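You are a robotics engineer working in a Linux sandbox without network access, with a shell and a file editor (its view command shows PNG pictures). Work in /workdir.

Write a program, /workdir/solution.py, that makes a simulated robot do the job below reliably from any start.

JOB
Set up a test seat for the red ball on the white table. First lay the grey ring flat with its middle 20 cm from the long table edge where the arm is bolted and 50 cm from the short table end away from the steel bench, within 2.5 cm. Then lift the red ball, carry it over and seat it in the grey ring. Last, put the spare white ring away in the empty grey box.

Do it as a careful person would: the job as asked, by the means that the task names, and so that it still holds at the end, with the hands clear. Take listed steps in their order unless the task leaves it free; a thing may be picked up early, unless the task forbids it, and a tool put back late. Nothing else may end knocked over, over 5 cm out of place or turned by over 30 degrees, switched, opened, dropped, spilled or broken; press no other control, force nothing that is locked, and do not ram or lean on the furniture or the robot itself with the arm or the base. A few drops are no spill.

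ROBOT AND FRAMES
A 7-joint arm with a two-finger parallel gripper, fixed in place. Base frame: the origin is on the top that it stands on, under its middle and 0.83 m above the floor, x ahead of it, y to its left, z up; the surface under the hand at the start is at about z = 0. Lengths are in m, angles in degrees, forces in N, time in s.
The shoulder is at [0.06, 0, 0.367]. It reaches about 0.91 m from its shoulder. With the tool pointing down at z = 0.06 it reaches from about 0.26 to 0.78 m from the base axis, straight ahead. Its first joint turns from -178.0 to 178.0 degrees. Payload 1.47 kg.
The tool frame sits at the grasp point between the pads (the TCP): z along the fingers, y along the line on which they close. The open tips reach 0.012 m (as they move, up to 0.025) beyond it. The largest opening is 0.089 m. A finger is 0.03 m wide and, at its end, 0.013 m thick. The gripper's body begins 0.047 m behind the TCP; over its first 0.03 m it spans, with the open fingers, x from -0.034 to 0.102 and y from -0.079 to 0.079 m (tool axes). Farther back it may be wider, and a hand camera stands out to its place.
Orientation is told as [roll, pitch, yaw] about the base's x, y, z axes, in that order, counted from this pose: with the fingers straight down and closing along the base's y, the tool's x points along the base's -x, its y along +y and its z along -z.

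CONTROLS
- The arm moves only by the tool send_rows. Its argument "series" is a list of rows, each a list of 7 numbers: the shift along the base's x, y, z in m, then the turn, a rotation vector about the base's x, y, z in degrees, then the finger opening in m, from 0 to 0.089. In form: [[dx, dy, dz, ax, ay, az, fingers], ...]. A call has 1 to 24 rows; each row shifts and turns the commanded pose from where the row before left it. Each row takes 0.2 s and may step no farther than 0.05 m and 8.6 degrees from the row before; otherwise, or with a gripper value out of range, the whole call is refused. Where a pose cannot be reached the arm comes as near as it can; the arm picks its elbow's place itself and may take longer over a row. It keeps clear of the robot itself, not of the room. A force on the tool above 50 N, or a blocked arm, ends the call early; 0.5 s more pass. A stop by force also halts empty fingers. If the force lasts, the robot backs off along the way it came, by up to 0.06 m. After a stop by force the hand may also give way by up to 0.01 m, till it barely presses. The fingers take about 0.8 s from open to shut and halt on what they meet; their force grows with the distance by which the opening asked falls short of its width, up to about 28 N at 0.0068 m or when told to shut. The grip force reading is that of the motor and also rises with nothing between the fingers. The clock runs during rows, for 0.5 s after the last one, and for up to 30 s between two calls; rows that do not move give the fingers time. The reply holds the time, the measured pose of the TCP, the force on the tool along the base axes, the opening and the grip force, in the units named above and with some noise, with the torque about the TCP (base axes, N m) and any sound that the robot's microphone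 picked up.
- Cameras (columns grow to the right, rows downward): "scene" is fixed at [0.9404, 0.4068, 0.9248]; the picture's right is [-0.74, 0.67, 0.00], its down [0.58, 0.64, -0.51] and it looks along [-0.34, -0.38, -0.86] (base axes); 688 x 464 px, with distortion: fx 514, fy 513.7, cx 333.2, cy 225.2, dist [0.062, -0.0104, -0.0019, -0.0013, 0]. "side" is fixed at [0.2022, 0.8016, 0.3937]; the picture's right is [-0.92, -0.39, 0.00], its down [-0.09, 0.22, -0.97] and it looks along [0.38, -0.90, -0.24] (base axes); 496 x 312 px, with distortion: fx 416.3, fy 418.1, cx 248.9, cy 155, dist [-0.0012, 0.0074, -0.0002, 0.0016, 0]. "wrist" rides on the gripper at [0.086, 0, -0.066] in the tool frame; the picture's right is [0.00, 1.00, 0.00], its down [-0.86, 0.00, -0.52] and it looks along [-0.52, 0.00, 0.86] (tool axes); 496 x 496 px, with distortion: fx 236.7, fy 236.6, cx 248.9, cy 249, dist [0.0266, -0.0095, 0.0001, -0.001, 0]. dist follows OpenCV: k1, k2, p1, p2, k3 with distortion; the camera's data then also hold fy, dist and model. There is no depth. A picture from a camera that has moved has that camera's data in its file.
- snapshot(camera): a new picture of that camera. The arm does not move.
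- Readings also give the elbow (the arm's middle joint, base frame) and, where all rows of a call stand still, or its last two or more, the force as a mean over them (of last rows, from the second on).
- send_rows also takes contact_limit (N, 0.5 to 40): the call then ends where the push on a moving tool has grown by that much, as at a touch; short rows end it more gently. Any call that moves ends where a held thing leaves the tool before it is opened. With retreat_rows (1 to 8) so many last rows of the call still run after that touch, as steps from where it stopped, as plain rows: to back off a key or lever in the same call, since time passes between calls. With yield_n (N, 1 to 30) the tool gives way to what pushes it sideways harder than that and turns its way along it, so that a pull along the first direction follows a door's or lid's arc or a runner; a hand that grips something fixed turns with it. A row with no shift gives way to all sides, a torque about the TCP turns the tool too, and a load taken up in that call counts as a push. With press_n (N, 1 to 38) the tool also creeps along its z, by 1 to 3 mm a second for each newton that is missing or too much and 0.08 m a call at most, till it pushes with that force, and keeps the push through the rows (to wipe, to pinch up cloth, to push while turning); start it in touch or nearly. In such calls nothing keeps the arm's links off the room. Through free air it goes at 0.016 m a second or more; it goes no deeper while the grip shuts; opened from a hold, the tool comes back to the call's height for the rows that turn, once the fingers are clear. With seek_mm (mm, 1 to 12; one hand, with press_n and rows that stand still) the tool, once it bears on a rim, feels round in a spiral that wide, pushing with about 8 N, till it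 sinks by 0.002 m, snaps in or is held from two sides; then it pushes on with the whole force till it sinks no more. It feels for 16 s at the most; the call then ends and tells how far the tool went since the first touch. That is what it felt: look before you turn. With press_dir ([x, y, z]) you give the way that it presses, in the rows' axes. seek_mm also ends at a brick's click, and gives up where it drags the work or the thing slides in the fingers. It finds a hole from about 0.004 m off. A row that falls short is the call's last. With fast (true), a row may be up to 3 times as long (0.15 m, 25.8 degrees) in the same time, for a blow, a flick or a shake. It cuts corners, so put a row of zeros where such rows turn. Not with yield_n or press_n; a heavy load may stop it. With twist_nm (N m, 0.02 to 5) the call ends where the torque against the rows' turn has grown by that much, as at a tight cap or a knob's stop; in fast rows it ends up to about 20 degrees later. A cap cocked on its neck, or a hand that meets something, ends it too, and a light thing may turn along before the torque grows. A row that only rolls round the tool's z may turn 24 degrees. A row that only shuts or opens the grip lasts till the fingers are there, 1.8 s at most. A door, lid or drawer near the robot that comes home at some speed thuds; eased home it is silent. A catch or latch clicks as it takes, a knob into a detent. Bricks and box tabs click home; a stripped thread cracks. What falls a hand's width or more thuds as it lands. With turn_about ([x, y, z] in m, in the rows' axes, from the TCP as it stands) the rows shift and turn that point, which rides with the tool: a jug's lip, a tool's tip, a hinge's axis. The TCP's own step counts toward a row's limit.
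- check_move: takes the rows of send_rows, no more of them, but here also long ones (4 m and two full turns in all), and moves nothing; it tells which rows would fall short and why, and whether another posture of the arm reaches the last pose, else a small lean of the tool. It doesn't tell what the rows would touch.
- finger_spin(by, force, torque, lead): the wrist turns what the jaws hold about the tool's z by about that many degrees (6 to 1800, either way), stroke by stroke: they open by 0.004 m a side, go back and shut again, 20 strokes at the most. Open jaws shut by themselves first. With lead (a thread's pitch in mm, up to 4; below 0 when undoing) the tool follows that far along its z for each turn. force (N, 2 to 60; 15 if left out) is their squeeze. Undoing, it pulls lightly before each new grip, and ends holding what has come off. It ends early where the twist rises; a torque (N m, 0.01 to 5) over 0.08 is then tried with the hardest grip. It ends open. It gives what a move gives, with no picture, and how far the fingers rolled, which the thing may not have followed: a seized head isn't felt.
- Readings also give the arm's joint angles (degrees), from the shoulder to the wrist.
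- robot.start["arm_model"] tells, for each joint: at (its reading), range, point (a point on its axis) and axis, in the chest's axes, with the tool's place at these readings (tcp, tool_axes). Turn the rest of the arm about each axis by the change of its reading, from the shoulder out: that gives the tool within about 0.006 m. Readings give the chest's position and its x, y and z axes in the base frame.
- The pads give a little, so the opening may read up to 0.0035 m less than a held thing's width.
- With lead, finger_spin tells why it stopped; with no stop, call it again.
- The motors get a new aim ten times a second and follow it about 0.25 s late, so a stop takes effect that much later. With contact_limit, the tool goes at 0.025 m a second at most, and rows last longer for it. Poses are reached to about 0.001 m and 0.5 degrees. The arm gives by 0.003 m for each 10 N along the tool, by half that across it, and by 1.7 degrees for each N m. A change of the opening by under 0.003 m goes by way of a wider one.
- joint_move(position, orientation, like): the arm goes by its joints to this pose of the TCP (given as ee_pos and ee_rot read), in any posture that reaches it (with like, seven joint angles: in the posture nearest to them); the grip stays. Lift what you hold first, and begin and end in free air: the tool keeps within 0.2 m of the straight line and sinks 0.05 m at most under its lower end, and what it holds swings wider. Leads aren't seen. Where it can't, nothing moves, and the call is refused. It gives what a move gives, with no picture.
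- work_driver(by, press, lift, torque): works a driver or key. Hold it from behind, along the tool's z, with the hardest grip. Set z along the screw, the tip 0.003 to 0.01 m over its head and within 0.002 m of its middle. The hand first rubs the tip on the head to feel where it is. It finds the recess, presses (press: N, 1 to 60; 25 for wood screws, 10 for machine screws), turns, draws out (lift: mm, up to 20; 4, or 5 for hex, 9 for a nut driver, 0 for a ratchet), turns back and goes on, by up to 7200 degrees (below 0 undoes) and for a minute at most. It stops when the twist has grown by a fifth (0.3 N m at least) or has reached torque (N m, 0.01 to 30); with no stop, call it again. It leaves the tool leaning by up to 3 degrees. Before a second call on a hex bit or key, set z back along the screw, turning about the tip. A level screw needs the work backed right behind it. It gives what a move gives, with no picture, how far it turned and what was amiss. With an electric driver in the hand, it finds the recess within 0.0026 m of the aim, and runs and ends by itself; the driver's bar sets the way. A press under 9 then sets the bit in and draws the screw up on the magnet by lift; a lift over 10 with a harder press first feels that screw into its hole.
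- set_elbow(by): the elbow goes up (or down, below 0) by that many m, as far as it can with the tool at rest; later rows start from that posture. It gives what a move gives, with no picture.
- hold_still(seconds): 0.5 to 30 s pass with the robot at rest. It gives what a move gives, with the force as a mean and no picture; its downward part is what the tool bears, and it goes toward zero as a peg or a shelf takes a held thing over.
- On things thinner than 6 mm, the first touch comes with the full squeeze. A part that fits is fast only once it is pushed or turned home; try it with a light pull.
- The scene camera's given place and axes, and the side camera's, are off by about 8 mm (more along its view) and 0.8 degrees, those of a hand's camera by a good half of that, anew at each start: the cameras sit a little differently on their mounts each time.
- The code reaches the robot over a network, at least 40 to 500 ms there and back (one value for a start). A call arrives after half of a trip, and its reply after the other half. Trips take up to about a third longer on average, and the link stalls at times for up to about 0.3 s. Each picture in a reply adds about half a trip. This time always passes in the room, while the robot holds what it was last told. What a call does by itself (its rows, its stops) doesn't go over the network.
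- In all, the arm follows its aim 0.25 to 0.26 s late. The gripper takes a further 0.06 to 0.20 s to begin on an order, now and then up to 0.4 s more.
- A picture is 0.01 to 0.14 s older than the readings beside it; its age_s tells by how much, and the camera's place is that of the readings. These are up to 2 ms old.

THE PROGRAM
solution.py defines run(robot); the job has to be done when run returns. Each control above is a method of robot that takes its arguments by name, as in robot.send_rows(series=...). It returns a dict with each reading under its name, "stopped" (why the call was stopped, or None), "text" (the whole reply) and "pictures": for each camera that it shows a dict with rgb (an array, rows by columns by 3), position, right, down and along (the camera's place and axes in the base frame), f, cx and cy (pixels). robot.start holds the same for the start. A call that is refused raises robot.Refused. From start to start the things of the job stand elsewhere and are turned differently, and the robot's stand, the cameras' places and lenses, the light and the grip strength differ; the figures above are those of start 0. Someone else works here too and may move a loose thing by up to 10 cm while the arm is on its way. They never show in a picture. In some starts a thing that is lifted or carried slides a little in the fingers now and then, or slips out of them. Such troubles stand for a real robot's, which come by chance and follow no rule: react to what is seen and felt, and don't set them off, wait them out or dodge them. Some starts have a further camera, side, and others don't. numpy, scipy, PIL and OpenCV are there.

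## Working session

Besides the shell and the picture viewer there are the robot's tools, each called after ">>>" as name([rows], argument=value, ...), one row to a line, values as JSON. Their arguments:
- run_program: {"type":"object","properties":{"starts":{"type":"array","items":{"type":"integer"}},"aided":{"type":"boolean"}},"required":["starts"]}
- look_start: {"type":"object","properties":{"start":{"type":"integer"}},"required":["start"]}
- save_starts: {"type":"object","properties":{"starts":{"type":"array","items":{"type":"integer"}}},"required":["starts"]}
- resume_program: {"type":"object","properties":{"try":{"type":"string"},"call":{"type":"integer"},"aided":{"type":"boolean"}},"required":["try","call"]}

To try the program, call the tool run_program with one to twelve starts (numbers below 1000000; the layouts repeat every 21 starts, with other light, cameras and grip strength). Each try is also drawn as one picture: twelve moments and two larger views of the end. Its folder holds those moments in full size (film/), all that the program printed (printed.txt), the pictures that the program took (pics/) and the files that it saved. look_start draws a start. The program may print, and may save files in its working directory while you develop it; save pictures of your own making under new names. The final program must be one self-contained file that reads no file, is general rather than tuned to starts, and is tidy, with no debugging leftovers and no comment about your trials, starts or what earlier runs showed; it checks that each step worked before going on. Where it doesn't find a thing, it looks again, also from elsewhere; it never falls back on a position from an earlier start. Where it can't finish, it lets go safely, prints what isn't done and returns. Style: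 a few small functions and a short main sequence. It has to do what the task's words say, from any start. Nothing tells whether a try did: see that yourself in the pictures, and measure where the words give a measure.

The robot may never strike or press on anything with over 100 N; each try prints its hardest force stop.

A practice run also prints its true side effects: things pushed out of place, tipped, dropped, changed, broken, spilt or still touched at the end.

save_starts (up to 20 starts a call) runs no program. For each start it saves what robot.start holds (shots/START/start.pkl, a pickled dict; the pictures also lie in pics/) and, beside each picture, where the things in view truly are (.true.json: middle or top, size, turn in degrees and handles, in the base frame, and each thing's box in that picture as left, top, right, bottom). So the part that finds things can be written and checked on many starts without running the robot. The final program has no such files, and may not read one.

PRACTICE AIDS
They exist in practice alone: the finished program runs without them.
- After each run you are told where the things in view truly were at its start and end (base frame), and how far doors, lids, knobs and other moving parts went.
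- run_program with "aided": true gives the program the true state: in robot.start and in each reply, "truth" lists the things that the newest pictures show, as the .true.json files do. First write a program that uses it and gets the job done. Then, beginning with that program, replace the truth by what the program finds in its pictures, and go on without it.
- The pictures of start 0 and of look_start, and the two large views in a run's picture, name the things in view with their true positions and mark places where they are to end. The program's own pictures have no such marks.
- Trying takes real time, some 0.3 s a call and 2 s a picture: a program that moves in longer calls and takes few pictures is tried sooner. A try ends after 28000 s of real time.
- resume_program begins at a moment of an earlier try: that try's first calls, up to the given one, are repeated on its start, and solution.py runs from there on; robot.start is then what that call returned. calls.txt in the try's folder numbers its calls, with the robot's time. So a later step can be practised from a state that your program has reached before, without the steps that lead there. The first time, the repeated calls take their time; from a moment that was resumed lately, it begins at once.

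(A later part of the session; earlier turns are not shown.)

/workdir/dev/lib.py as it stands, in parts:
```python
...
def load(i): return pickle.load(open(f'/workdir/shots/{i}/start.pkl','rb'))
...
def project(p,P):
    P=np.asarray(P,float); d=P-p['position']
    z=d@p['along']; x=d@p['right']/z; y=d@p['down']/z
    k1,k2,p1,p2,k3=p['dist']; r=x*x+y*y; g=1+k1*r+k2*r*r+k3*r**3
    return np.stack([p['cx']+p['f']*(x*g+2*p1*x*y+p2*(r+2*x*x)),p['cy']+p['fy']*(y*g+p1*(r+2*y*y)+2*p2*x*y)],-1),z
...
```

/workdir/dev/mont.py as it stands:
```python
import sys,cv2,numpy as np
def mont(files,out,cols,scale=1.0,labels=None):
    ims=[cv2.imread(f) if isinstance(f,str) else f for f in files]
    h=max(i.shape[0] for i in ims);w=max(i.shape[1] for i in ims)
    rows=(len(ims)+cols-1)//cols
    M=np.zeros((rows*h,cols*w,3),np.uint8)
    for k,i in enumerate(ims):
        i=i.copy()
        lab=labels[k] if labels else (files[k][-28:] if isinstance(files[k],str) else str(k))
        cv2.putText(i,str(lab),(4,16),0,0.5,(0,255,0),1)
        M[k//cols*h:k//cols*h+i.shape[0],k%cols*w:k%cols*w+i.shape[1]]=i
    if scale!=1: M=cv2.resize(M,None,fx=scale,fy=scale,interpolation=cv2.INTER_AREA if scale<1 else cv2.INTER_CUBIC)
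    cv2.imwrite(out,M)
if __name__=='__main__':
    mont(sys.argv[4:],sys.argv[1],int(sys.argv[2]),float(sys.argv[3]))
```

>>> run_program(starts=[0], aided=true)

```text
start 0: the program ran to its end; ended at 29 s after 36 calls; force stops 0; side effects: none; picture: runs/004_start0/film.png
truly, at the start (base frame, m): ball seat middle [0.721, 0.076, 0.004], turned 2.0 degrees; front strip of the white table top [0.37, 0.03, 0.0], turned 180.0 degrees; test ball middle [0.42, 0.1, 0.019], turned -18.0 degrees; grey ball seat top [0.721, 0.076, 0.005], turned 2.0 degrees; ball seat middle [0.276, 0.008, 0.004], turned -142.0 degrees; spare box top [0.902, 0.021, 0.004], turned -165.0 degrees; test ball middle [0.38, -0.18, 0.023], turned 180.0 degrees; hose fitting middle [0.54, -0.21, 0.016], turned -157.0 degrees; test ball middle [0.32, -0.18, 0.023], turned 180.0 degrees; hose fitting middle [0.54, -0.25, 0.016], turned -111.0 degrees; hose fitting middle [0.6, -0.21, 0.016], turned 180.0 degrees; ball tray middle [0.32, -0.21, 0.005], turned 180.0 degrees; parts box middle [0.57, -0.27, 0.03], turned 179.0 degrees; hose fitting middle [0.54, -0.29, 0.016], turned -65.0 degrees; test ball middle [0.26, -0.18, 0.023], turned 180.0 degrees; hose fitting middle [0.6, -0.25, 0.016], turned -134.0 degrees
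truly, at the end (base frame, m): ball seat middle [0.721, 0.076, 0.004], turned 2.0 degrees; front strip of the white table top [0.37, 0.03, 0.0], turned 180.0 degrees; test ball middle [0.42, 0.1, 0.019], turned -18.0 degrees; grey ball seat top [0.721, 0.076, 0.005], turned 2.0 degrees; ball seat middle [0.276, 0.008, 0.004], turned -142.0 degrees; spare box top [0.902, 0.021, 0.004], turned -165.0 degrees
 0.6]
ft_torque: [0.03, -0.01, -0.01]
width: 0.0001
gripper_force: 22.8
joint angles: [0.4, 9.9, -0.4, 107.2, -0.7, 22.8, 0.9]
elbow: [0.1616, 0.0023, 0.6461]
joints allow a turn about the tool's z of: [180.0, -210.0]
chest position: [0.0, -0.0001, 0.3669]
chest axes: [[1.0, 0.0, 0.0], [0.0, 1.0, 0.0], [0.0, 0.0, 1.0]] []
GO [0.45 0.   0.33] clock: 12.6
ee_pos: [0.4501, 0.0004, 0.3307]
ee_rot: [0.0, 0.2, -150.1]
force: [0.6, 0.2, 0.5]
ft_torque: [0.01, -0.02, 0.01]
width: 0.0597
gripper_force: 0.0
joint angles: [-0.8, -15.4, 0.7, 132.4, 0.4, 62.8, -30.2]
elbow: [0.0337, 0.0017, 0.665]
joints allow a turn about the tool's z of: [210.0, -150.0]
chest position: [0.0, -0.0001, 0.3669]
chest axes: [[1.0, 0.0, 0.0], [0.0, 1.0, 0.0], [0.0, 0.0, 1.0]] []
GO [0.33 0.48 0.22] clock: 15.7
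ee_pos: [0.3297, 0.4798, 0.2181]
ee_rot: [0.1, -0.3, -156.8]
force: [-0.4, 0.1, 0.3]
ft_torque: [0.0, -0.02, -0.01]
width: 0.0597
gripper_force: 0.1
joint angles: [33.3, 25.5, 30.8, 105.9, -15.9, 53.3, 48.2]
elbow: [0.1796, 0.1117, 0.612]
joints allow a turn about the tool's z of: [140.0, -250.0]
chest position: [0.0, -0.0001, 0.3669]
chest axes: [[1.0, 0.0, 0.0], [0.0, 1.0, 0.0], [0.0, 0.0, 1.0]] []
GO [0.33 0.48 0.22] clock: 20.4
ee_pos: [0.3313, 0.4795, 0.2207]
ee_rot: [-0.2, 0.2, -66.8]
force: [0.7, 0.5, -0.1]
ft_torque: [0.02, 0.05, 0.0]
width: 0.0597
gripper_force: 0.1
joint angles: [19.5, 30.4, 47.2, 105.3, -26.3, 56.0, -35.3]
elbow: [0.2174, 0.0946, 0.5994]
joints allow a turn about the tool's z of: [230.0, -160.0]
chest position: [0.0, -0.0001, 0.3669]
chest axes: [[1.0, 0.0, 0.0], [0.0, 1.0, 0.0], [0.0, 0.0, 1.0]] []
GO [0.33 0.48 0.22] clock: 23.5
ee_pos: [0.3303, 0.4806, 0.2205]
ee_rot: [-0.1, 0.2, -66.9]
force: [0.9, 0.4, -0.8]
ft_torque: [-0.01, -0.01, 0.0]
width: 0.0885
gripper_force: 0.0
joint angles: [19.8, 30.5, 47.1, 105.2, -26.4, 55.9, -34.9]
elbow: [0.2146, 0.0951, 0.6012]
joints allow a turn about the tool's z of: [230.0, -160.0]
chest position: [0.0, -0.0001, 0.3669]
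chest axes: [[1.0, 0.0, 0.0], [0.0, 1.0, 0.0], [0.0, 0.0, 1.0]] []
GO [0.33 0.48 0.22] clock: 26.6
ee_pos: [0.33, 0.4797, 0.2205]
ee_rot: [0.1, -0.3, -67.4]
force: [0.8, -0.1, 0.6]
ft_torque: [0.0, -0.01, -0.01]
width: 0.0416
gripper_force: 0.1
joint angles: [20.1, 30.3, 46.8, 105.3, -26.6, 56.1, -34.2]
elbow: [0.2128, 0.0974, 0.6036]
joints allow a turn about the tool's z of: [230.0, -160.0]
chest position: [0.0, -0.0001, 0.3669]
chest axes: [[1.0, 0.0, 0.0], [0.0, 1.0, 0.0], [0.0, 0.0, 1.0]] []
```

```bash
cd /workdir; ls runs/004_start0 runs/004_start0/pics; head -c 9000 runs/004_start0/printed.txt; head -20 runs/004_start0/calls.txt | cut -c1-200
```

```text
runs/004_start0:
calls.txt
film
film.png
pics
printed.txt
shots.pkl
solution.py

runs/004_start0/pics:
000_scene.json
000_scene.png
000_side.json
000_side.png
000_wrist.json
000_wrist.png
002_wrist.json
002_wrist.png
019_wrist.json
019_wrist.png
021_wrist.json
021_wrist.png
024_wrist.json
024_wrist.png
029_side.json
029_side.png
033_side.json
033_side.png
036_side.json
036_side.png
040_side.json
040_side.png
041_wrist.json
041_wrist.png
clock: 3.8
ee_pos: [0.4499, -0.0002, 0.3301]
ee_rot: [-0.1, -0.1, -179.9]
force: [-1.2, 0.2, -0.3]
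ft_torque: [-0.01, 0.0, 0.0]
width: 0.0889
gripper_force: 0.0
joint angles: [-2.4, -15.2, 2.2, 132.2, 0.7, 63.1, -0.7]
elbow: [0.036, 0.0014, 0.6635]
chest position: [0.0, -0.0001, 0.3669]
chest axes: [[1.0, 0.0, 0.0], [0.0, 1.0, 0.0], [0.0, 0.0, 1.0]] dict_keys(['stopped', 'text', 'clock', 'ee_pos', 'ee_rot', 'force', 'ft_torque', 'width', 'gripper_force', 'joint angles', 'elbow', 'chest position', 'chest axes', 'truth', 'pictures'])
taken dict_keys(['stopped', 'text', 'taken', 'truth', 'pictures'])
CHECK [0.204, -0.04, 0.025] -15 0 {'stopped': None, 'text': 'every row is in reach', 'every row is in reach': '', 'truth': [{'name': 'ball seat', 'centre': [0.721, 0.076, 0.004], 'size': [0.042, 0.042, 0.008], 'yaw': 2.0, 'tilt': 0, 'foot_top_z': [0.0, 0.008]}, {'name': 'front strip of the white table', 'top': [0.37, 0.03, 0.0], 'size': [1.32, 0.25], 'yaw': 180.0}, {'name': 'test ball', 'centre': [0.42, 0.1, 0.019], 'size': [0.038, 0.038, 0.038], 'yaw': -18.0, 'tilt': 0, 'foot_top_z': [0.0, 0.038]}, {'name': 'grey ball seat', 'top': [0.721, 0.076, 0.005], 'size': [0.042, 0.042], 'yaw': 2.0}, {'name': 'ball seat', 'centre': [0.276, 0.008, 0.004], 'size': [0.042, 0.042, 0.008], 'yaw': -142.0, 'tilt': 0, 'foot_top_z': [0.0, 0.008]}, {'name': 'spare box', 'top': [0.902, 0.021, 0.004], 'size': [0.126, 0.186], 'yaw': -165.0}, {'name': 'test ball', 'centre': [0.38, -0.18, 0.023], 'size': [0.038, 0.038, 0.038], 'yaw': 180.0, 'tilt': 9, 'foot_top_z': [0.001, 0.045]}, {'name': 'test ball', 'centre': [0.32, -0.18, 0.023], 'size': [0.038, 0.038, 0.038], 'yaw': 180.0, 'tilt': 15, 'foot_top_z': [-0.002, 0.048]}, {'name': 'hose fitting', 'centre': [0.54, -0.21, 0.016], 'size': [0.017, 0.017, 0.023], 'yaw': -157.0, 'tilt': 0, 'foot_top_z': [0.004, 0.027]}, {'name': 'test ball', 'centre': [0.26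, -0.18, 0.023], 'size': [0.038, 0.038, 0.038], 'yaw': 180.0, 'tilt': 26, 'foot_top_z': [-0.005, 0.051]}, {'name': 'hose fitting', 'centre': [0.6, -0.21, 0.016], 'size': [0.017, 0.017, 0.023], 'yaw': 180.0, 'tilt': 0, 'foot_top_z': [0.004, 0.027]}, {'name': 'ball tray', 'centre': [0.32, -0.21, 0.005], 'size': [0.18, 0.12, 0.01], 'yaw': 180.0, 'tilt': 0, 'foot_top_z': [0.0, 0.01]}, {'name': 'hose fitting', 'centre': [0.54, -0.25, 0.016], 'size': [0.017, 0.017, 0.023], 'yaw': -111.0, 'tilt': 0, 'foot_top_z': [0.004, 0.027]}, {'name': 'hose fitting', 'centre': [0.6, -0.25, 0.016], 'size': [0.017, 0.017, 0.023], 'yaw': -134.0, 'tilt': 0, 'foot_top_z': [0.004, 0.027]}, {'name': 'parts box', 'centre': [0.57, -0.27, 0.03], 'size': [0.14, 0.2, 0.06], 'yaw': 179.0, 'tilt': 0, 'foot_top_z': [0.0, 0.06]}, {'name': 'hose fitting', 'centre': [0.54, -0.29, 0.016], 'size': [0.017, 0.017, 0.023], 'yaw': -65.0, 'tilt': 0, 'foot_top_z': [0.004, 0.027]}], 'pictures': {}}
CHECK [0.204, -0.04, 0.025] -15 -10 {'stopped': None, 'text': 'every row is in reach', 'every row is in reach': '', 'truth': [{'name': 'ball seat', 'centre': [0.721, 0.076, 0.004], 'size': [0.042, 0.042, 0.008], 'yaw': 2.0, 'tilt': 0, 'foot_top_z': [0.0, 0.008]}, {'name': 'front strip of the white table', 'top': [0.37, 0.03, 0.0], 'size': [1.32, 0.25], 'yaw': 180.0}, {'name': 'test ball', 'centre': [0.42, 0.1, 0.019], 'size': [0.038, 0.038, 0.038], 'yaw': -18.0, 'tilt': 0, 'foot_top_z': [0.0, 0.038]}, {'name': 'grey ball seat', 'top': [0.721, 0.076, 0.005], 'size': [0.042, 0.042], 'yaw': 2.0}, {'name': 'ball seat', 'centre': [0.276, 0.008, 0.004], 'size': [0.042, 0.042, 0.008], 'yaw': -142.0, 'tilt': 0, 'foot_top_z': [0.0, 0.008]}, {'name': 'spare box', 'top': [0.902, 0.021, 0.004], 'size': [0.126, 0.186], 'yaw': -165.0},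 {'name': 'test ball', 'centre': [0.38, -0.18, 0.023], 'size': [0.038, 0.038, 0.038], 'yaw': 180.0, 'tilt': 9, 'foot_top_z': [0.001, 0.045]}, {'name': 'test ball', 'centre': [0.32, -0.18, 0.023], 'size': [0.038, 0.038, 0.038], 'yaw': 180.0, 'tilt': 15, 'foot_top_z': [-0.002, 0.048]}, {'name': 'hose fitting', 'centre': [0.54, -0.21, 0.016], 'size': [0.017, 0.017, 0.023], 'yaw': -157.0, 'tilt': 0, 'foot_top_z': [0.004, 0.027]}, {'name': 'test ball', 'centre': [0.26, -0.18, 0.023], 'size': [0.038, 0.038, 0.038], 'yaw': 180.0, 'tilt': 26, 'foot_top_z': [-0.005, 0.051]}, {'name': 'hose fitting', 'centre': [0.6, -0.21, 0.016], 'size': [0.017, 0.017, 0.023], 'yaw': 180.0, 'tilt': 0, 'foot_top_z': [0.004, 0.027]}, {'name': 'ball tray', 'centre': [0.32, -0.21, 0.005], 'size': [0.18, 0.12, 0.01], 'yaw': 180.0, 'tilt': 0, 'foot_top_z': [0.0, 0.01]}, {'name': 'hose fitting', 'centre': [0.54, -0.25, 0.016], 'size': [0.017, 0.017, 0.023], 'yaw': -111.0, 'tilt': 0, 'foot_top_z': [0.004, 0.027]}, {'name': 'hose fitting', 'centre': [0.6, -0.25, 0.016], 'size': [0.017, 0.017, 0.023], 'yaw': -134.0, 'tilt': 0, 'foot_top_z': [0.004, 0.027]}, {'name': 'parts box', 'centre': [0.57, -0.27, 0.03], 'size': [0.14, 0.2, 0.06], 'yaw': 179.0, 'tilt': 0, 'foot_top_z': [0.0, 0.06]}, {'name': 'hose fitting', 'centre': [0.54, -0.29, 0.016], 'size': [0.017, 0.017, 0.023], 'yaw': -65.0, 'tilt': 0, 'foot_top_z': [0.004, 0.027]}], 'pictures': {}}
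CHECK [0.204, -0.04, 0.025] -15 -20 {'stopped': None, 'text': 'every row is in reach', 'every row is in reach': '', 'truth': [{'name': 'ball seat', 'centre': [0.721, 0.076, 0.004], 'size': [0.042, 0.042, 0.008], 'yaw': 2.0, 'tilt': 0, 'foot_top_z': [0.0, 0.008]}, {'name': 'front strip of the white table', 'top': [0.37, 0.03, 0.0], 'size': [1.32, 0.25], 'yaw': 180.0}, {'name': 'test ball', 'centre': [0.42, 0.1, 0.019], 'size': [0.038, 0.038, 0.038], 'yaw': -18.0, 'tilt': 0, 'foot_top_z': [0.0, 0.038]}, {'name': 'grey ball seat', 'top': [0.721, 0.076, 0.005], 'size': [0.042, 0.042], 'yaw': 2.0}, {'name': 'ball seat', 'centre': [0.276, 0.008, 0.004], 'size': [0.042, 0.042, 0.008], 'yaw': -142.0, 'tilt': 0, 'foot_top_z': [0.0, 0.008]}, {'name': 'spare box', 'top': [0.902, 0.021, 0.004], 'size': [0.126, 0.186], 'yaw': -165.0}, {'name': 'test ball', 'centre': [0.38, -0.18, 0.023], 'size': [0.038, 0.038, 0.038], 'yaw': 180.0, 'tilt': 9, 'foot_top_z': [0.001, 0.045]}, {'name': 'test ball', 'centre': [0.32, -0.18, 0.023], 'size': [0.038, 0.038, 0.038], 'yaw': 180.0, 'tilt': 15, 'foot_top_z': [-0.002, 0.048]}, {'name': 'hose fitting', 'centre': [0.54, -0.21, 0.016], 'size': [0.017, 0.017, 0.023], 'yaw': -157.0, 'tilt': 0, 'foot_top_z': [0.004, 0.027]}, {'name': 'test ball', 'centre': [0.26, -0.18, 0.023], 'size': [0.038, 0.038, 0.038], 'yaw': 180.0, 'tilt': 26, 'foot_top_z': [-0.005, 0.051]}, {'name': 'hose fitting', 'centre': [0.6, -0.21, 0.016], 'size': [0.017, 0.017, 0.023], 'yaw': 180.0, 'tilt': 0, 'foot_top_z': [0.004, 0.027]}, {'name': 'ball tray', 'centre': [0.32, -0.21, 0.005], 'size': [0.18, 0.12, 0.01], 'yaw': 180.0, 'tilt': 0, 'foot_top_z': [0.0, 0.01]}, {'name': 'hose fitting', 'centre': [0.54, -0.25, 0.016], 'size': [0.017, 0.017, 0.023], 'yaw': -111.0, 'tilt': 0, 'foot_top_z':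 [0.004, 0.027]}, {'name': 'hose fitting', 'centre': [0.6, -0.25, 0.016], 'size': [0.017, 0.017, 0.023], 'yaw': -134.0, 'tilt': 0, 'foot_top_z': [0.004, 0.027]}, {'name': 'parts box', 'centre': [0.57, -0.27, 0.03], 'size': [0.14, 0.2, 0.06], 'yaw': 179.0, 'tilt': 0, 'foot_top_z': [0.0, 0.06]}, {'name': 'hose fitting', 'centre': [0.54, -0.29, 0.016], 'size': [0.017, 0.017, 0.023], 'yaw': -65.0, 'tilt': 0, 'foot_top_z': [0.004, 0.027]}], 'pictures': {}}
CHECK [0.168, 0.221, 0.03] 60 0 {'stopped': None, 'text': "would fall short: row 1 (row 1: the arm would meet the robot's body; short by 0.042 m and 5.0 degrees; no clear posture reaches the last pose from here; it does with the tool turned by [-14.0, -4.0, 0.0] degrees about the base axes)", 'would fall short': "row 1 (row 1: the arm would meet the robot's body; short by 0.042 m and 5.0 degrees; no clear posture reaches the last pose from here; it does with the tool turned by [-14.0, -4.0, 0.0] degrees about the base axes)", 'truth': [{'name': 'ball seat', 'centre': [0.721, 0.076, 0.004], 'size': [0.042, 0.042, 0.008], 'yaw': 2.0, 'tilt': 0, 'foot_top_z': [0.0, 0.008]}, {'name': 'front strip of the white table', 'top': [0.37, 0.03, 0.0], 'size': [1.32, 0.25], 'yaw': 180.0}, {'name': 'test ball', 'centre': [0.42, 0.1, 0.019], 'size': [0.038, 0.038, 0.038], 'yaw': -18.0, 'tilt': 0, 'foot_top_z': [0.0, 0.038]}, {'name': 'grey ball seat', 'top': [0.721, 0.076, 0.005], 'size': [0.042, 0.042], 'yaw': 2.0}, {'name': 'ball seat', 'centre': [0.276, 0.008, 0.004], 'size': [0.042, 0.042, 0.008], 'yaw': -142.0, 'tilt': 0, 'foot_top_z': [0.0, 0.008]}, {'name': 'spare box', 'top': [0.902, 0.021, 0.004], 'size': [0.126, 0.186], 'yaw': -165.0}, {'name': 'test ball', 'centre': [0.38, -0.18, 0.023], 'size': [0.038, 0.038, 0.038], 'yaw': 180.0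, 'tilt': 9, 'foot_top_z': [0.001, 0.045]}, {'name': 'test ball', 'centre': [0.32, -0.18, 0.023], 'size': [0.038, 0.038, 0.038], 'yaw': 180.0, 'tilt': 15, 'foot_top_z': [-0.002, 0.048]}, {'name': 'hose fitting', 'centre': [0.54, -0.21, 0.016], 'size1 3.8 s joint_move
2 3.9 s snapshot
3 4.1 s check_move
4 4.2 s check_move
5 4.3 s check_move
6 4.4 s check_move
7 4.5 s check_move
8 4.7 s check_move
9 4.8 s check_move
10 4.9 s check_move
11 5.0 s check_move
12 5.1 s check_move
13 5.2 s check_move
14 5.3 s check_move
15 5.4 s check_move
16 5.5 s check_move
17 7.0 s send_rows
18 7.1 s snapshot
19 8.9 s send_rows
20 9.1 s snapshot
```

```bash
cd /workdir; grep CHECK runs/004_start0/printed.txt | sed "s/'truth'.*//; s/, 'would fall short'.*//; s/, 'every row is in reach': .*//" | cut -c1-330; grep -A9 "^GO" runs/004_start0/printed.txt | grep -E "GO|ee_|joint angles" | head -12; P=runs/004_start0/pics; python3 dev/mont.py dev/m0.png 4 1 $P/002_wrist.png $P/019_wrist.png $P/021_wrist.png $P/024_wrist.png;  python3 dev/mont.py dev/m1.png 2 1.6 $P/0{29,33,36,40}_side.png
```

```text
CHECK [0.204, -0.04, 0.025] -15 0 {'stopped': None, 'text': 'every row is in reach'
CHECK [0.204, -0.04, 0.025] -15 -10 {'stopped': None, 'text': 'every row is in reach'
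CHECK [0.204, -0.04, 0.025] -15 -20 {'stopped': None, 'text': 'every row is in reach'
CHECK [0.168, 0.221, 0.03] 60 0 {'stopped': None, 'text': "would fall short: row 1 (row 1: the arm would meet the robot's body; short by 0.042 m and 5.0 degrees; no clear posture reaches the last pose from here; it does with the tool turned by [-14.0, -4.0, 0.0] degrees about the base axes)"
CHECK [0.168, 0.221, 0.03] 45 -15 {'stopped': None, 'text': 'every row is in reach'
CHECK [0.137, -0.181, 0.03] -70 0 {'stopped': None, 'text': 'every row is in reach'
CHECK [0.137, -0.181, 0.03] -80 -15 {'stopped': None, 'text': 'every row is in reach'
CHECK [0.88, 0, 0.04] 0 35 {'stopped': None, 'text': 'every row is in reach'
CHECK [0.89, 0, 0.04] 0 35 {'stopped': None, 'text': 'every row is in reach'
CHECK [0.9, 0, 0.04] 0 35 {'stopped': None, 'text': 'would fall short: row 1 (row 1: the arm is stretched; short by 0.012 m and 1.0 degrees; no clear posture reaches the last pose from here)'
CHECK [0.83, 0, 0.025] 0 20 {'stopped': None, 'text': 'every row is in reach'
CHECK [0.84, 0, 0.025] 0 20 {'stopped': None, 'text': 'every row is in reach'
CHECK [0.2, 0, 0.03] 90 0 {'stopped': None, 'text': "would fall short: row 1 (row 1: the arm would meet the robot's body; short by 0.028 m and 6.0 degrees; no clear posture reaches the last pose from here; it does with the tool turned by [0.0, 30.0, 0.0] degrees about the base axes)"
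CHECK [0.17, 0, 0.03] 0 -10 {'stopped': None, 'text': "would fall short: row 1 (row 1: the arm would meet the robot's body; short by 0.024 m and 1.0 degrees; no clear posture reaches the last pose from here; it does with the tool turned by [-10.0, 11.0, 2.0] degrees about the base axes)"
GO [0.45 0.   0.42] clock: 7.0
ee_pos: [0.4506, 0.0002, 0.4198]
ee_rot: [-0.2, 31.0, 179.9]
joint angles: [0.3, -40.8, -0.3, 148.6, -0.1, 41.2, 0.1]
GO [0.72 0.   0.42] clock: 8.9
ee_pos: [0.72, 0.0004, 0.4207]
ee_rot: [0.1, 40.0, -179.9]
joint angles: [0.1, 10.0, -0.1, 106.9, 0.0, 23.1, -0.1]
GO [0.72 0.   0.42] clock: 10.4
ee_pos: [0.7195, 0.0002, 0.4199]
ee_rot: [0.1, 40.1, 179.7]
joint angles: [0.4, 9.9, -0.4, 107.2, -0.7, 22.8, 0.9]
```

View /workdir/dev/m0.png

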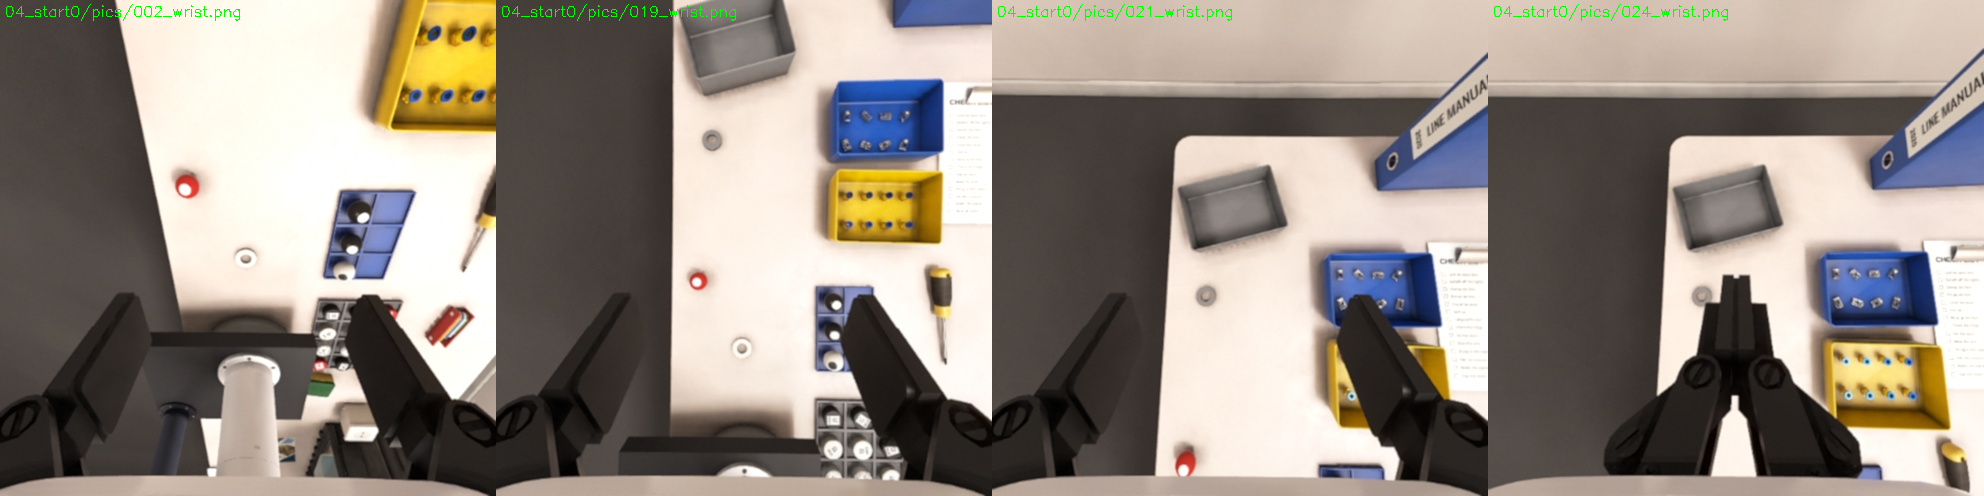

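View /workdir/dev/m1.png

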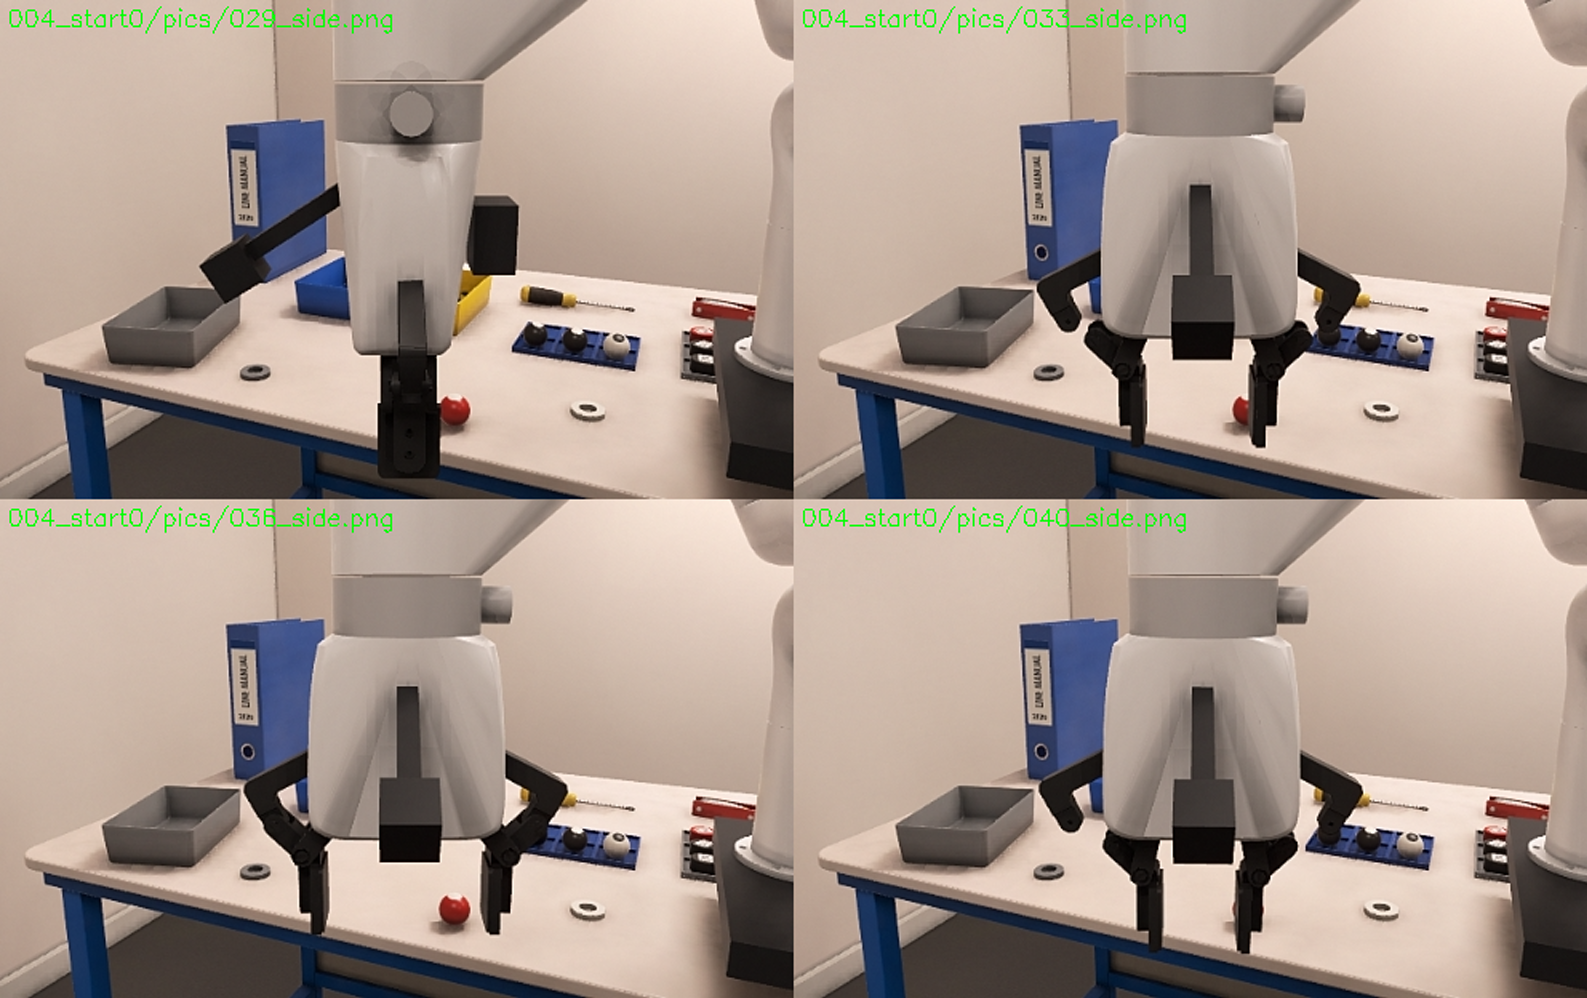

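```bash
cd /workdir/dev; cat > t2.py <<'E'
from lib import *
from mont import mont
from scipy.spatial.transform import Rotation as Rot
def orient(yaw,tilt): return Rot.from_euler('ZY',[yaw,-tilt],degrees=True).as_matrix()@np.diag([1.,-1,-1])
sh=dict(pickle.load(open('../runs/004_start0/shots.pkl','rb')))
ims=[]
for tag,yaw,ax in [('s23_0.06',23,0),('s113_0.06',113,1),('s113_0.042',113,1)]:
    p=sh[tag]['pictures']['side'];R=orient(yaw,0)
    a,b=np.meshgrid(np.arange(-.12,.12,.0004),np.arange(-.22,.04,.0004))
    P=np.array([.33,.48,.22])+a[...,None]*R[:,ax]+b[...,None]*R[:,2]
    uv,_=project(p,P); im=cv2.remap(p['rgb'],uv.astype(np.float32),None,cv2.INTER_CUBIC)[:,:,::-1].copy()
    im=(255*(im/255.)**.6).astype(np.uint8)
    for k in np.arange(-.12,.12,.02): cv2.line(im,(round((k+.12)/.0004),0),(round((k+.12)/.0004),700),(0,200,0),1); cv2.putText(im,f'{k*100:.0f}',(round((k+.12)/.0004),40),0,.4,(255,0,0))
    for k in np.arange(-.22,.04,.02): cv2.line(im,(0,round((k+.22)/.0004)),(700,round((k+.22)/.0004)),(0,200,0),1);cv2.putText(im,f'{k*100:.0f}',(0,round((k+.22)/.0004)),0,.4,(255,0,0))
    ims.append(im)
mont(ims,'m0.png',3)
m=load(0)['arm_model'];P=np.array(m['point']);A=np.array(m['axis'])
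def perp(v,a): return v-(v@a)*a
print(np.linalg.norm(P[3]-P[1]),np.linalg.norm(P[5]-P[3]))
for q in (-3,0,10,20,30,181):
    w=P[3]+Rot.from_rotvec(A[3]*np.radians(q-m['at'][3])).apply(P[5]-P[3]); print(q,np.linalg.norm(w-P[1]))
print({k:v for k,v in sh['a']['pictures']['wrist'].items() if k!='rgb'})
E
python3 t2.py
```

```text
0.2976973127188084 0.3511078894015342
-3 0.6323991890558242
0 0.6359655663145655
10 0.6447172203495398
20 0.6485967367251565
30 0.6475739797369079
181 0.13404136075788053
{'position': array([ 4.892e-01, -2.000e-04,  5.209e-01]), 'right': array([-1.0e-04, -1.0e+00, -2.8e-03]), 'down': array([-1.0e+00,  1.0e-04,  1.4e-03]), 'along': array([-0.0013,  0.0028, -1.    ]), 'f': 236.7, 'cx': 248.9, 'cy': 249.0, 'fy': 236.6, 'dist': array([ 0.0266, -0.0095,  0.0001, -0.001 ,  0.    ]), 'model': 'radial', 'age_s': 0.04}
```

View /workdir/dev/m0.png

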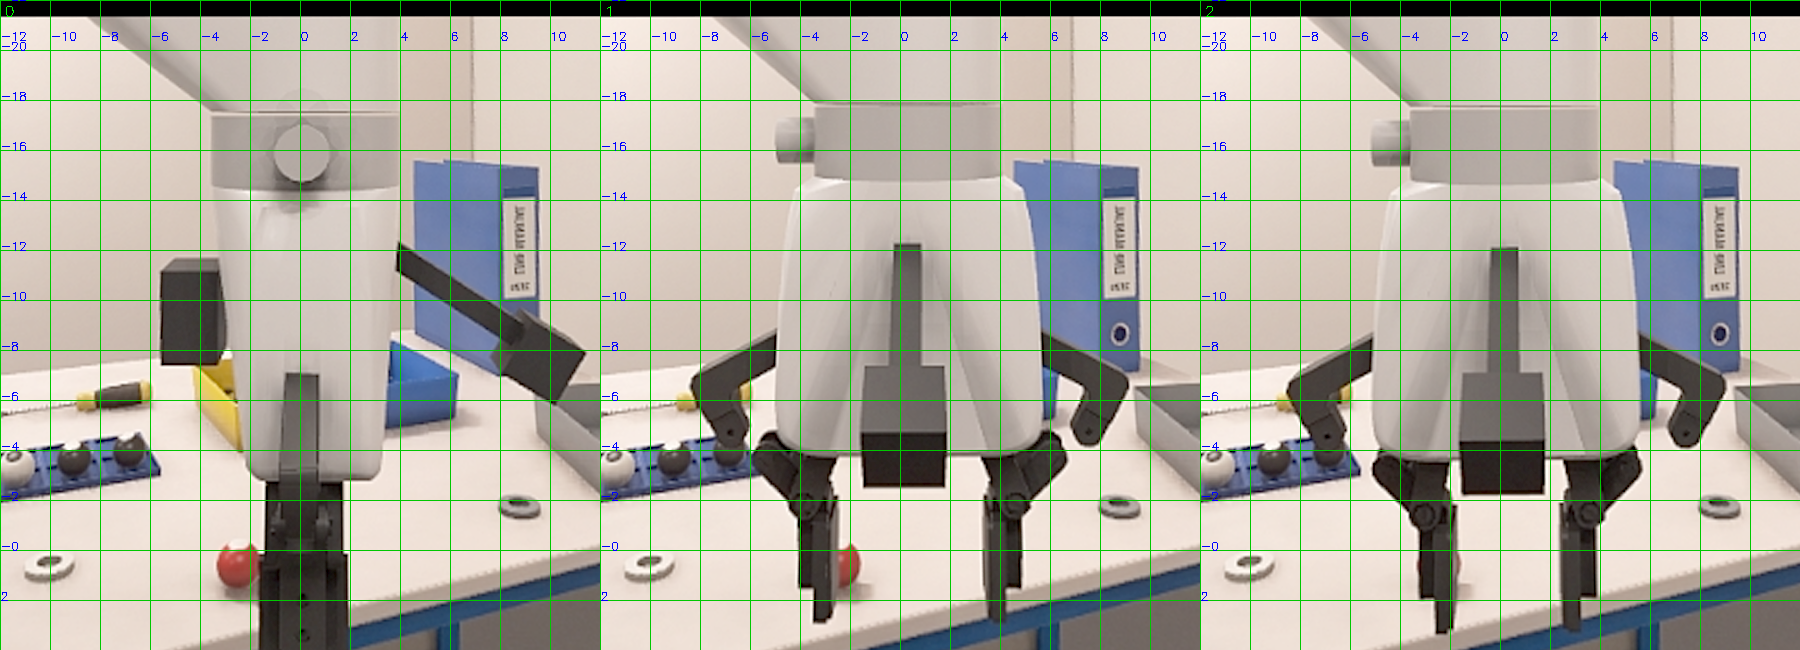

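```bash
cd /workdir; cat > solution.py <<'E'
import itertools, pickle
import numpy as np
from scipy.spatial import cKDTree
from scipy.spatial.transform import Rotation

SHOULDER = np.array([0.06, 0.0, 0.367])
CAMERA = np.array([0.086, 0.0, -0.066])
PLATE = ((-0.14, 0.137), (-0.137, 0.212), (0.065, 0.10))
UP = np.array([0.0, 0.0, 1.0])
OPEN, READY, HOVER = 0.089, 0.062, 0.09
DIAMETER = dict(grey=.042, white=.042, ball=.038)

def axes(yaw, tilt):
    return Rotation.from_euler("ZY", [yaw, -tilt], degrees=True).as_matrix() @ np.diag([1.0, -1.0, -1.0])
def pose_for(tool_point, place, yaw, tilt):
    return np.r_[place - axes(yaw, tilt) @ tool_point, yaw, tilt]
def backed(pose, d):
    return np.r_[pose[:3] - d * axes(*pose[3:])[:, 2], pose[3:]]
def bearing(p):
    return np.degrees(np.arctan2(p[1], p[0] - SHOULDER[0]))
def tip_reach(w):
    return np.sqrt(0.055**2 - (w / 2 - 0.009) ** 2) - 0.0297
def shell(*spans, step=0.006):
    g = np.stack(np.meshgrid(*[np.linspace(a, b, int(abs(b - a) / step) + 2) for a, b in spans]), -1).reshape(-1, 3)
    return g[np.isclose(g[:, :, None], np.array(spans)).any((1, 2))]
def hand_points(w, closed):
    h = w / 2
    side = [((-.016, .016), (closed / 2, h + .013), (-.015, tip_reach(closed))), ((-.015, .015), (h, h + .022), (-.03, -.012)),
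            ((-.012, .012), (h, h + .034), (-.047, -.03)), ((-.008, .008), (.05, .086), (-.08, -.043))]
    mid = [((-.027, .027), (-.05, .05), (-.08, -.045)), ((-.037, .037), (-.05, .05), (-.2, -.08)),
           ((-.057, -.035), (-.02, .02), (-.12, -.079)), ((.076, .112), (-.014, .014), (-.095, -.059))]
    s = np.vstack([shell(*b, step=.01) for b in side])
    return np.vstack([s, s * [1, -1, 1]] + [shell(*b, step=.012) for b in mid])
def stretch(pose):
    z = axes(*pose[3:])[:, 2]
    d = SHOULDER - pose[:3] + 0.247 * z
    return np.hypot(np.linalg.norm(d - (d @ z) * z) - 0.076, d @ z)
def steps(poses, R, w):
    rows = []
    for a, b in zip(poses, poses[1:]):
        Rb = axes(*b[3:])
        rows.append([*(b - a)[:3].tolist(), *Rotation.from_matrix(Rb @ R.T).as_rotvec(degrees=True).tolist(), w]); R = Rb
    return rows

class Arm:
    def __init__(s, robot):
        s.robot, s.r, s.w = robot, robot.start, OPEN
    def R(s):
        return Rotation.from_euler("xyz", s.r["ee_rot"], degrees=True).as_matrix() @ np.diag([-1.0, 1.0, -1.0])
    def pose(s):
        R = s.R()
        return np.r_[s.r["ee_pos"], np.degrees([np.arctan2(R[0, 1], -R[1, 1]), np.arcsin(R[2, 0])])]
    def move(s, goal, speed=.22, **g):
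        def count(d): return int(np.pi / 2 * max(np.linalg.norm(d[:3]) / (speed * .2), np.linalg.norm(d[3:]) / 8)) + 2
        legs = -(-count(goal - s.pose()) // 22)
        for left in range(legs, 0, -1):
            a = s.pose(); d = (goal - a) / left
            t = (1 - np.cos(np.linspace(0, np.pi, min(count(d), 24) + 1))) / 2
            s.r = s.robot.send_rows(series=steps(a + t[:, None] * d, s.R(), s.w), **g)
            if s.r["stopped"]: break
        print('MOVE', s.r['clock'], goal.round(4), 'err', ((s.pose() - goal) * [1e3, 1e3, 1e3, 1, 1]).round(1), s.r['stopped'], s.r['force'], s.r['width'], s.r['joint angles'], s.r.get('sound'))
        if s.r['stopped']: print(s.r['text'])
        return not s.r["stopped"]
    def grip(s, w):
        s.w = w
        s.r = s.robot.send_rows(series=[[0, 0, 0, 0, 0, 0, w]])
        print('GRIP', w, s.r['width'], s.r['gripper_force'], s.r['force'], s.r['ee_pos'], s.r['stopped'])
    def can(s, *poses):
        c = s.robot.check_move(series=steps([s.pose(), *poses], s.R(), s.w))
        if 'would fall short' in c: print('NO', poses[-1].round(3), c['text'][:100])
        return 'would fall short' not in c

def clearance(tree, pose, pts):
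    R = axes(*pose[3:]); P = pose[:3] + pts @ R.T
    return tree.query(np.vstack([P - d * R[:, 2] for d in (0, .015, .03, .05, .07, .09)]), distance_upper_bound=.03)[0].min().clip(0, .03)
def best(arm, opts):
    for cost, pose, *rest in sorted(opts, key=lambda o: o[0])[:40]:
        if arm.can(backed(pose, HOVER), pose):
            print('PLAN', round(cost, 3), pose.round(3), rest, 'stretch', round(stretch(pose), 3)); return pose, *rest
def grip_point(name, tilt):
    t = np.radians(tilt)
    x = 0 if name == 'ball' else -0.010 * np.clip(tilt / 20, -1, 1)
    drop = 0.013 if name == 'ball' else 0.003
    return np.array([x, 0, tip_reach(DIAMETER[name]) - (drop - 0.015 * abs(np.sin(t)) - x * np.sin(t)) / np.cos(t)])
def run(robot):
    arm = Arm(robot); shots = []; T = {}
    def note(tr):
        g = [t['top'] for t in tr if t['name'] == 'grey ball seat']
        if g: T['grey'] = np.r_[g[0][:2], .004]
        for t in tr:
            if 'table' in t['name']:
                a = np.radians(t['yaw'] + 180); u = np.array([np.cos(a), np.sin(a), 0]); v = np.cross(UP, u)
                T.update(u=u, v=v, goal=np.array(t['top']) + .23 * u - .07 * v)
            if t['name'] == 'ball seat' and 'grey' in T and np.hypot(*(t['centre'] - T['grey'])[:2]) > .02: T['white'] = np.array(t['centre'])
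            if t['name'] == 'test ball' and ((t['centre'][2] < .021 and 'ball' not in T) or ('ball' in T and np.linalg.norm(t['centre'] - T['ball']) < .03)): T['ball'] = np.array(t['centre'])
            if t['name'] == 'spare box': T['box'] = np.array(t['top']); T['boxyaw'] = t['yaw']
    def snap(tag):
        x = robot.snapshot(camera='wrist'); note(x['truth'])
        shots.append(dict(tag=tag, pic=x['pictures']['wrist'], truth=x['truth'], pose=arm.pose(), width=arm.r['width'], T=dict(T)))
    note(robot.start['truth'])
    home = pose_for(CAMERA, np.array([.49, 0, .52]), 0, 31)
    arm.r = robot.joint_move(position=home[:3].tolist(), orientation=[0, 31, 180], like=[0, -40, 0, 148, 0, 41, 0])
    snap('home')
    u, v = T['u'], T['v']; foot = (T['goal'] @ v + .2) * v; ya = np.degrees(np.arctan2(u[1], u[0]))
    def view(tag, a, b, h, dy, tilt):
        arm.move(pose_for(CAMERA, foot + a * u + b * v + h * UP, ya + dy, tilt)); snap(tag)
    view('near', .42, -.16, .40, 0, 25); view('left', .5, 0, .3, 80, 10); view('right', .5, -.3, .3, -80, 10); view('far', .80, -.16, .42, 0, 40)
    def tree(skip):
        P = [shell(*PLATE)]
        b = shell((-.07, .07), (-.1, .1), (0, .06), step=.004); b = b[(abs(b[:, 0]) > .069) | (abs(b[:, 1]) > .099)]
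        b = np.vstack([b, b * [.955, .97, 1]])
        P.append(Rotation.from_euler('z', T['boxyaw'], degrees=True).apply(b) + T['box'] * [1, 1, 0])
        for n in DIAMETER:
            if n != skip: P.append(T[n] + shell((-.018, .018), (-.018, .018), (-.004, .019 if n == 'ball' else .004)))
        c = T['goal']
        for (a, b, sa, sb, h) in [(-.03, -.23, .07, .1, .06), (-.19, -.23, .07, .1, .06), (-.28, -.17, .09, .06, .045)]:
            P.append(c + shell((a - sa, a + sa), (b - sb, b + sb), (0, h)) @ np.array([u, v, UP]))
        return cKDTree(np.vstack(P))
    def options(name, place, tilts, gp):
        tr = tree(name); pts = hand_points(READY, DIAMETER[name]); out = []
        for tilt, dy in itertools.product(tilts, range(-105, 106, 15)):
            pose = pose_for(gp(tilt), place, bearing(place) + dy, tilt)
            if not .15 < stretch(pose) < .642 or stretch(backed(pose, HOVER)) < .15: continue
            c = clearance(tr, pose, pts)
            if c > .004: out.append((abs(tilt) / 10 + abs(dy) / 90 + 10 * (1 - c / .03) ** 2, pose, gp(tilt), c))
        return out
    def pick(name):
        arm.grip(READY)
        for k in range(3):
            place = T[name].copy()
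            pose, gp, c = best(arm, options(name, place, range(-25, 36, 5), lambda t: grip_point(name, t)))
            arm.move(backed(pose, HOVER)); snap('hover_' + name)
            arm.move(backed(pose, .035)); snap('low_' + name)
            if np.linalg.norm(T[name] - place) < .004: break
            arm.move(backed(pose, HOVER))
        arm.move(pose, contact_limit=4); snap('at_' + name)
        arm.grip(0); snap('shut_' + name)
        arm.move(backed(pose, HOVER), speed=.1); snap('lifted_' + name)
        return pose, gp
    def put(name, pose, extra):
        arm.move(backed(pose, HOVER), speed=.12); snap('over_' + name)
        arm.move(backed(pose, .02), speed=.1)
        arm.move(backed(pose, -extra), contact_limit=2); snap('down_' + name)
        arm.grip(DIAMETER[name] + .014); snap('open_' + name)
        arm.move(backed(pose, HOVER), speed=.1); snap('after_' + name)
    try:
        pose, gp = pick('grey')
        put('grey', best(arm, options('grey', T['goal'] + .004 * UP, [pose[4]], lambda t: gp))[0], .001)
        view('near2', .42, -.16, .40, 0, 25)
        pose, gp = pick('ball')
        put('ball', best(arm, options('ball', T['grey'] + .02 * UP, [0], lambda t: gp))[0], .002)
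        T['ball'] = T['grey'] + .02 * UP
        view('near3', .42, -.16, .40, 0, 25)
        pose, gp = pick('white')
        a = np.linspace(0, 2 * np.pi, 16, endpoint=False)
        ring = np.vstack([np.c_[.021 * np.cos(a), .021 * np.sin(a), 0 * a + h] for h in (-.004, .004)]) @ axes(*pose[3:]) + gp
        pts = np.vstack([hand_points(.056, .042), ring]); tr = tree('white'); out = []
        B = Rotation.from_euler('z', T['boxyaw'], degrees=True)
        for gap in np.arange(0, .06, .005):
            for x, y, tilt, dy in itertools.product(np.arange(-.03, .031, .01), np.arange(-.06, .061, .01), range(0, 51, 5), (-20, -10, 0, 10, 20)):
                place = T['box'] + B.apply([x, y, 0]); p = pose_for(gp, place, bearing(place) + dy, tilt)
                p[2] += .004 + gap - (p[2] + pts @ axes(*p[3:])[2]).min()
                if stretch(p) > .642: continue
                c = clearance(tr, p, pts[(pts[:, 2] > -.125) & (pts[:, 0] < .05)][::1]) if len(out) < 60 else 0
                if c > .008: out.append((abs(tilt - pose[4]) / 30 + abs(dy) / 90 + 10 * (1 - c / .03) ** 2, p, gap, c))
            if out: break
        put('white', best(arm, out)[0], 0)
        view('far2', .80, -.16, .42, 0, 40); view('near4', .42, -.16, .40, 0, 25)
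    finally:
        pickle.dump(shots, open('shots.pkl', 'wb'))
E
```

```text
(no output)
```

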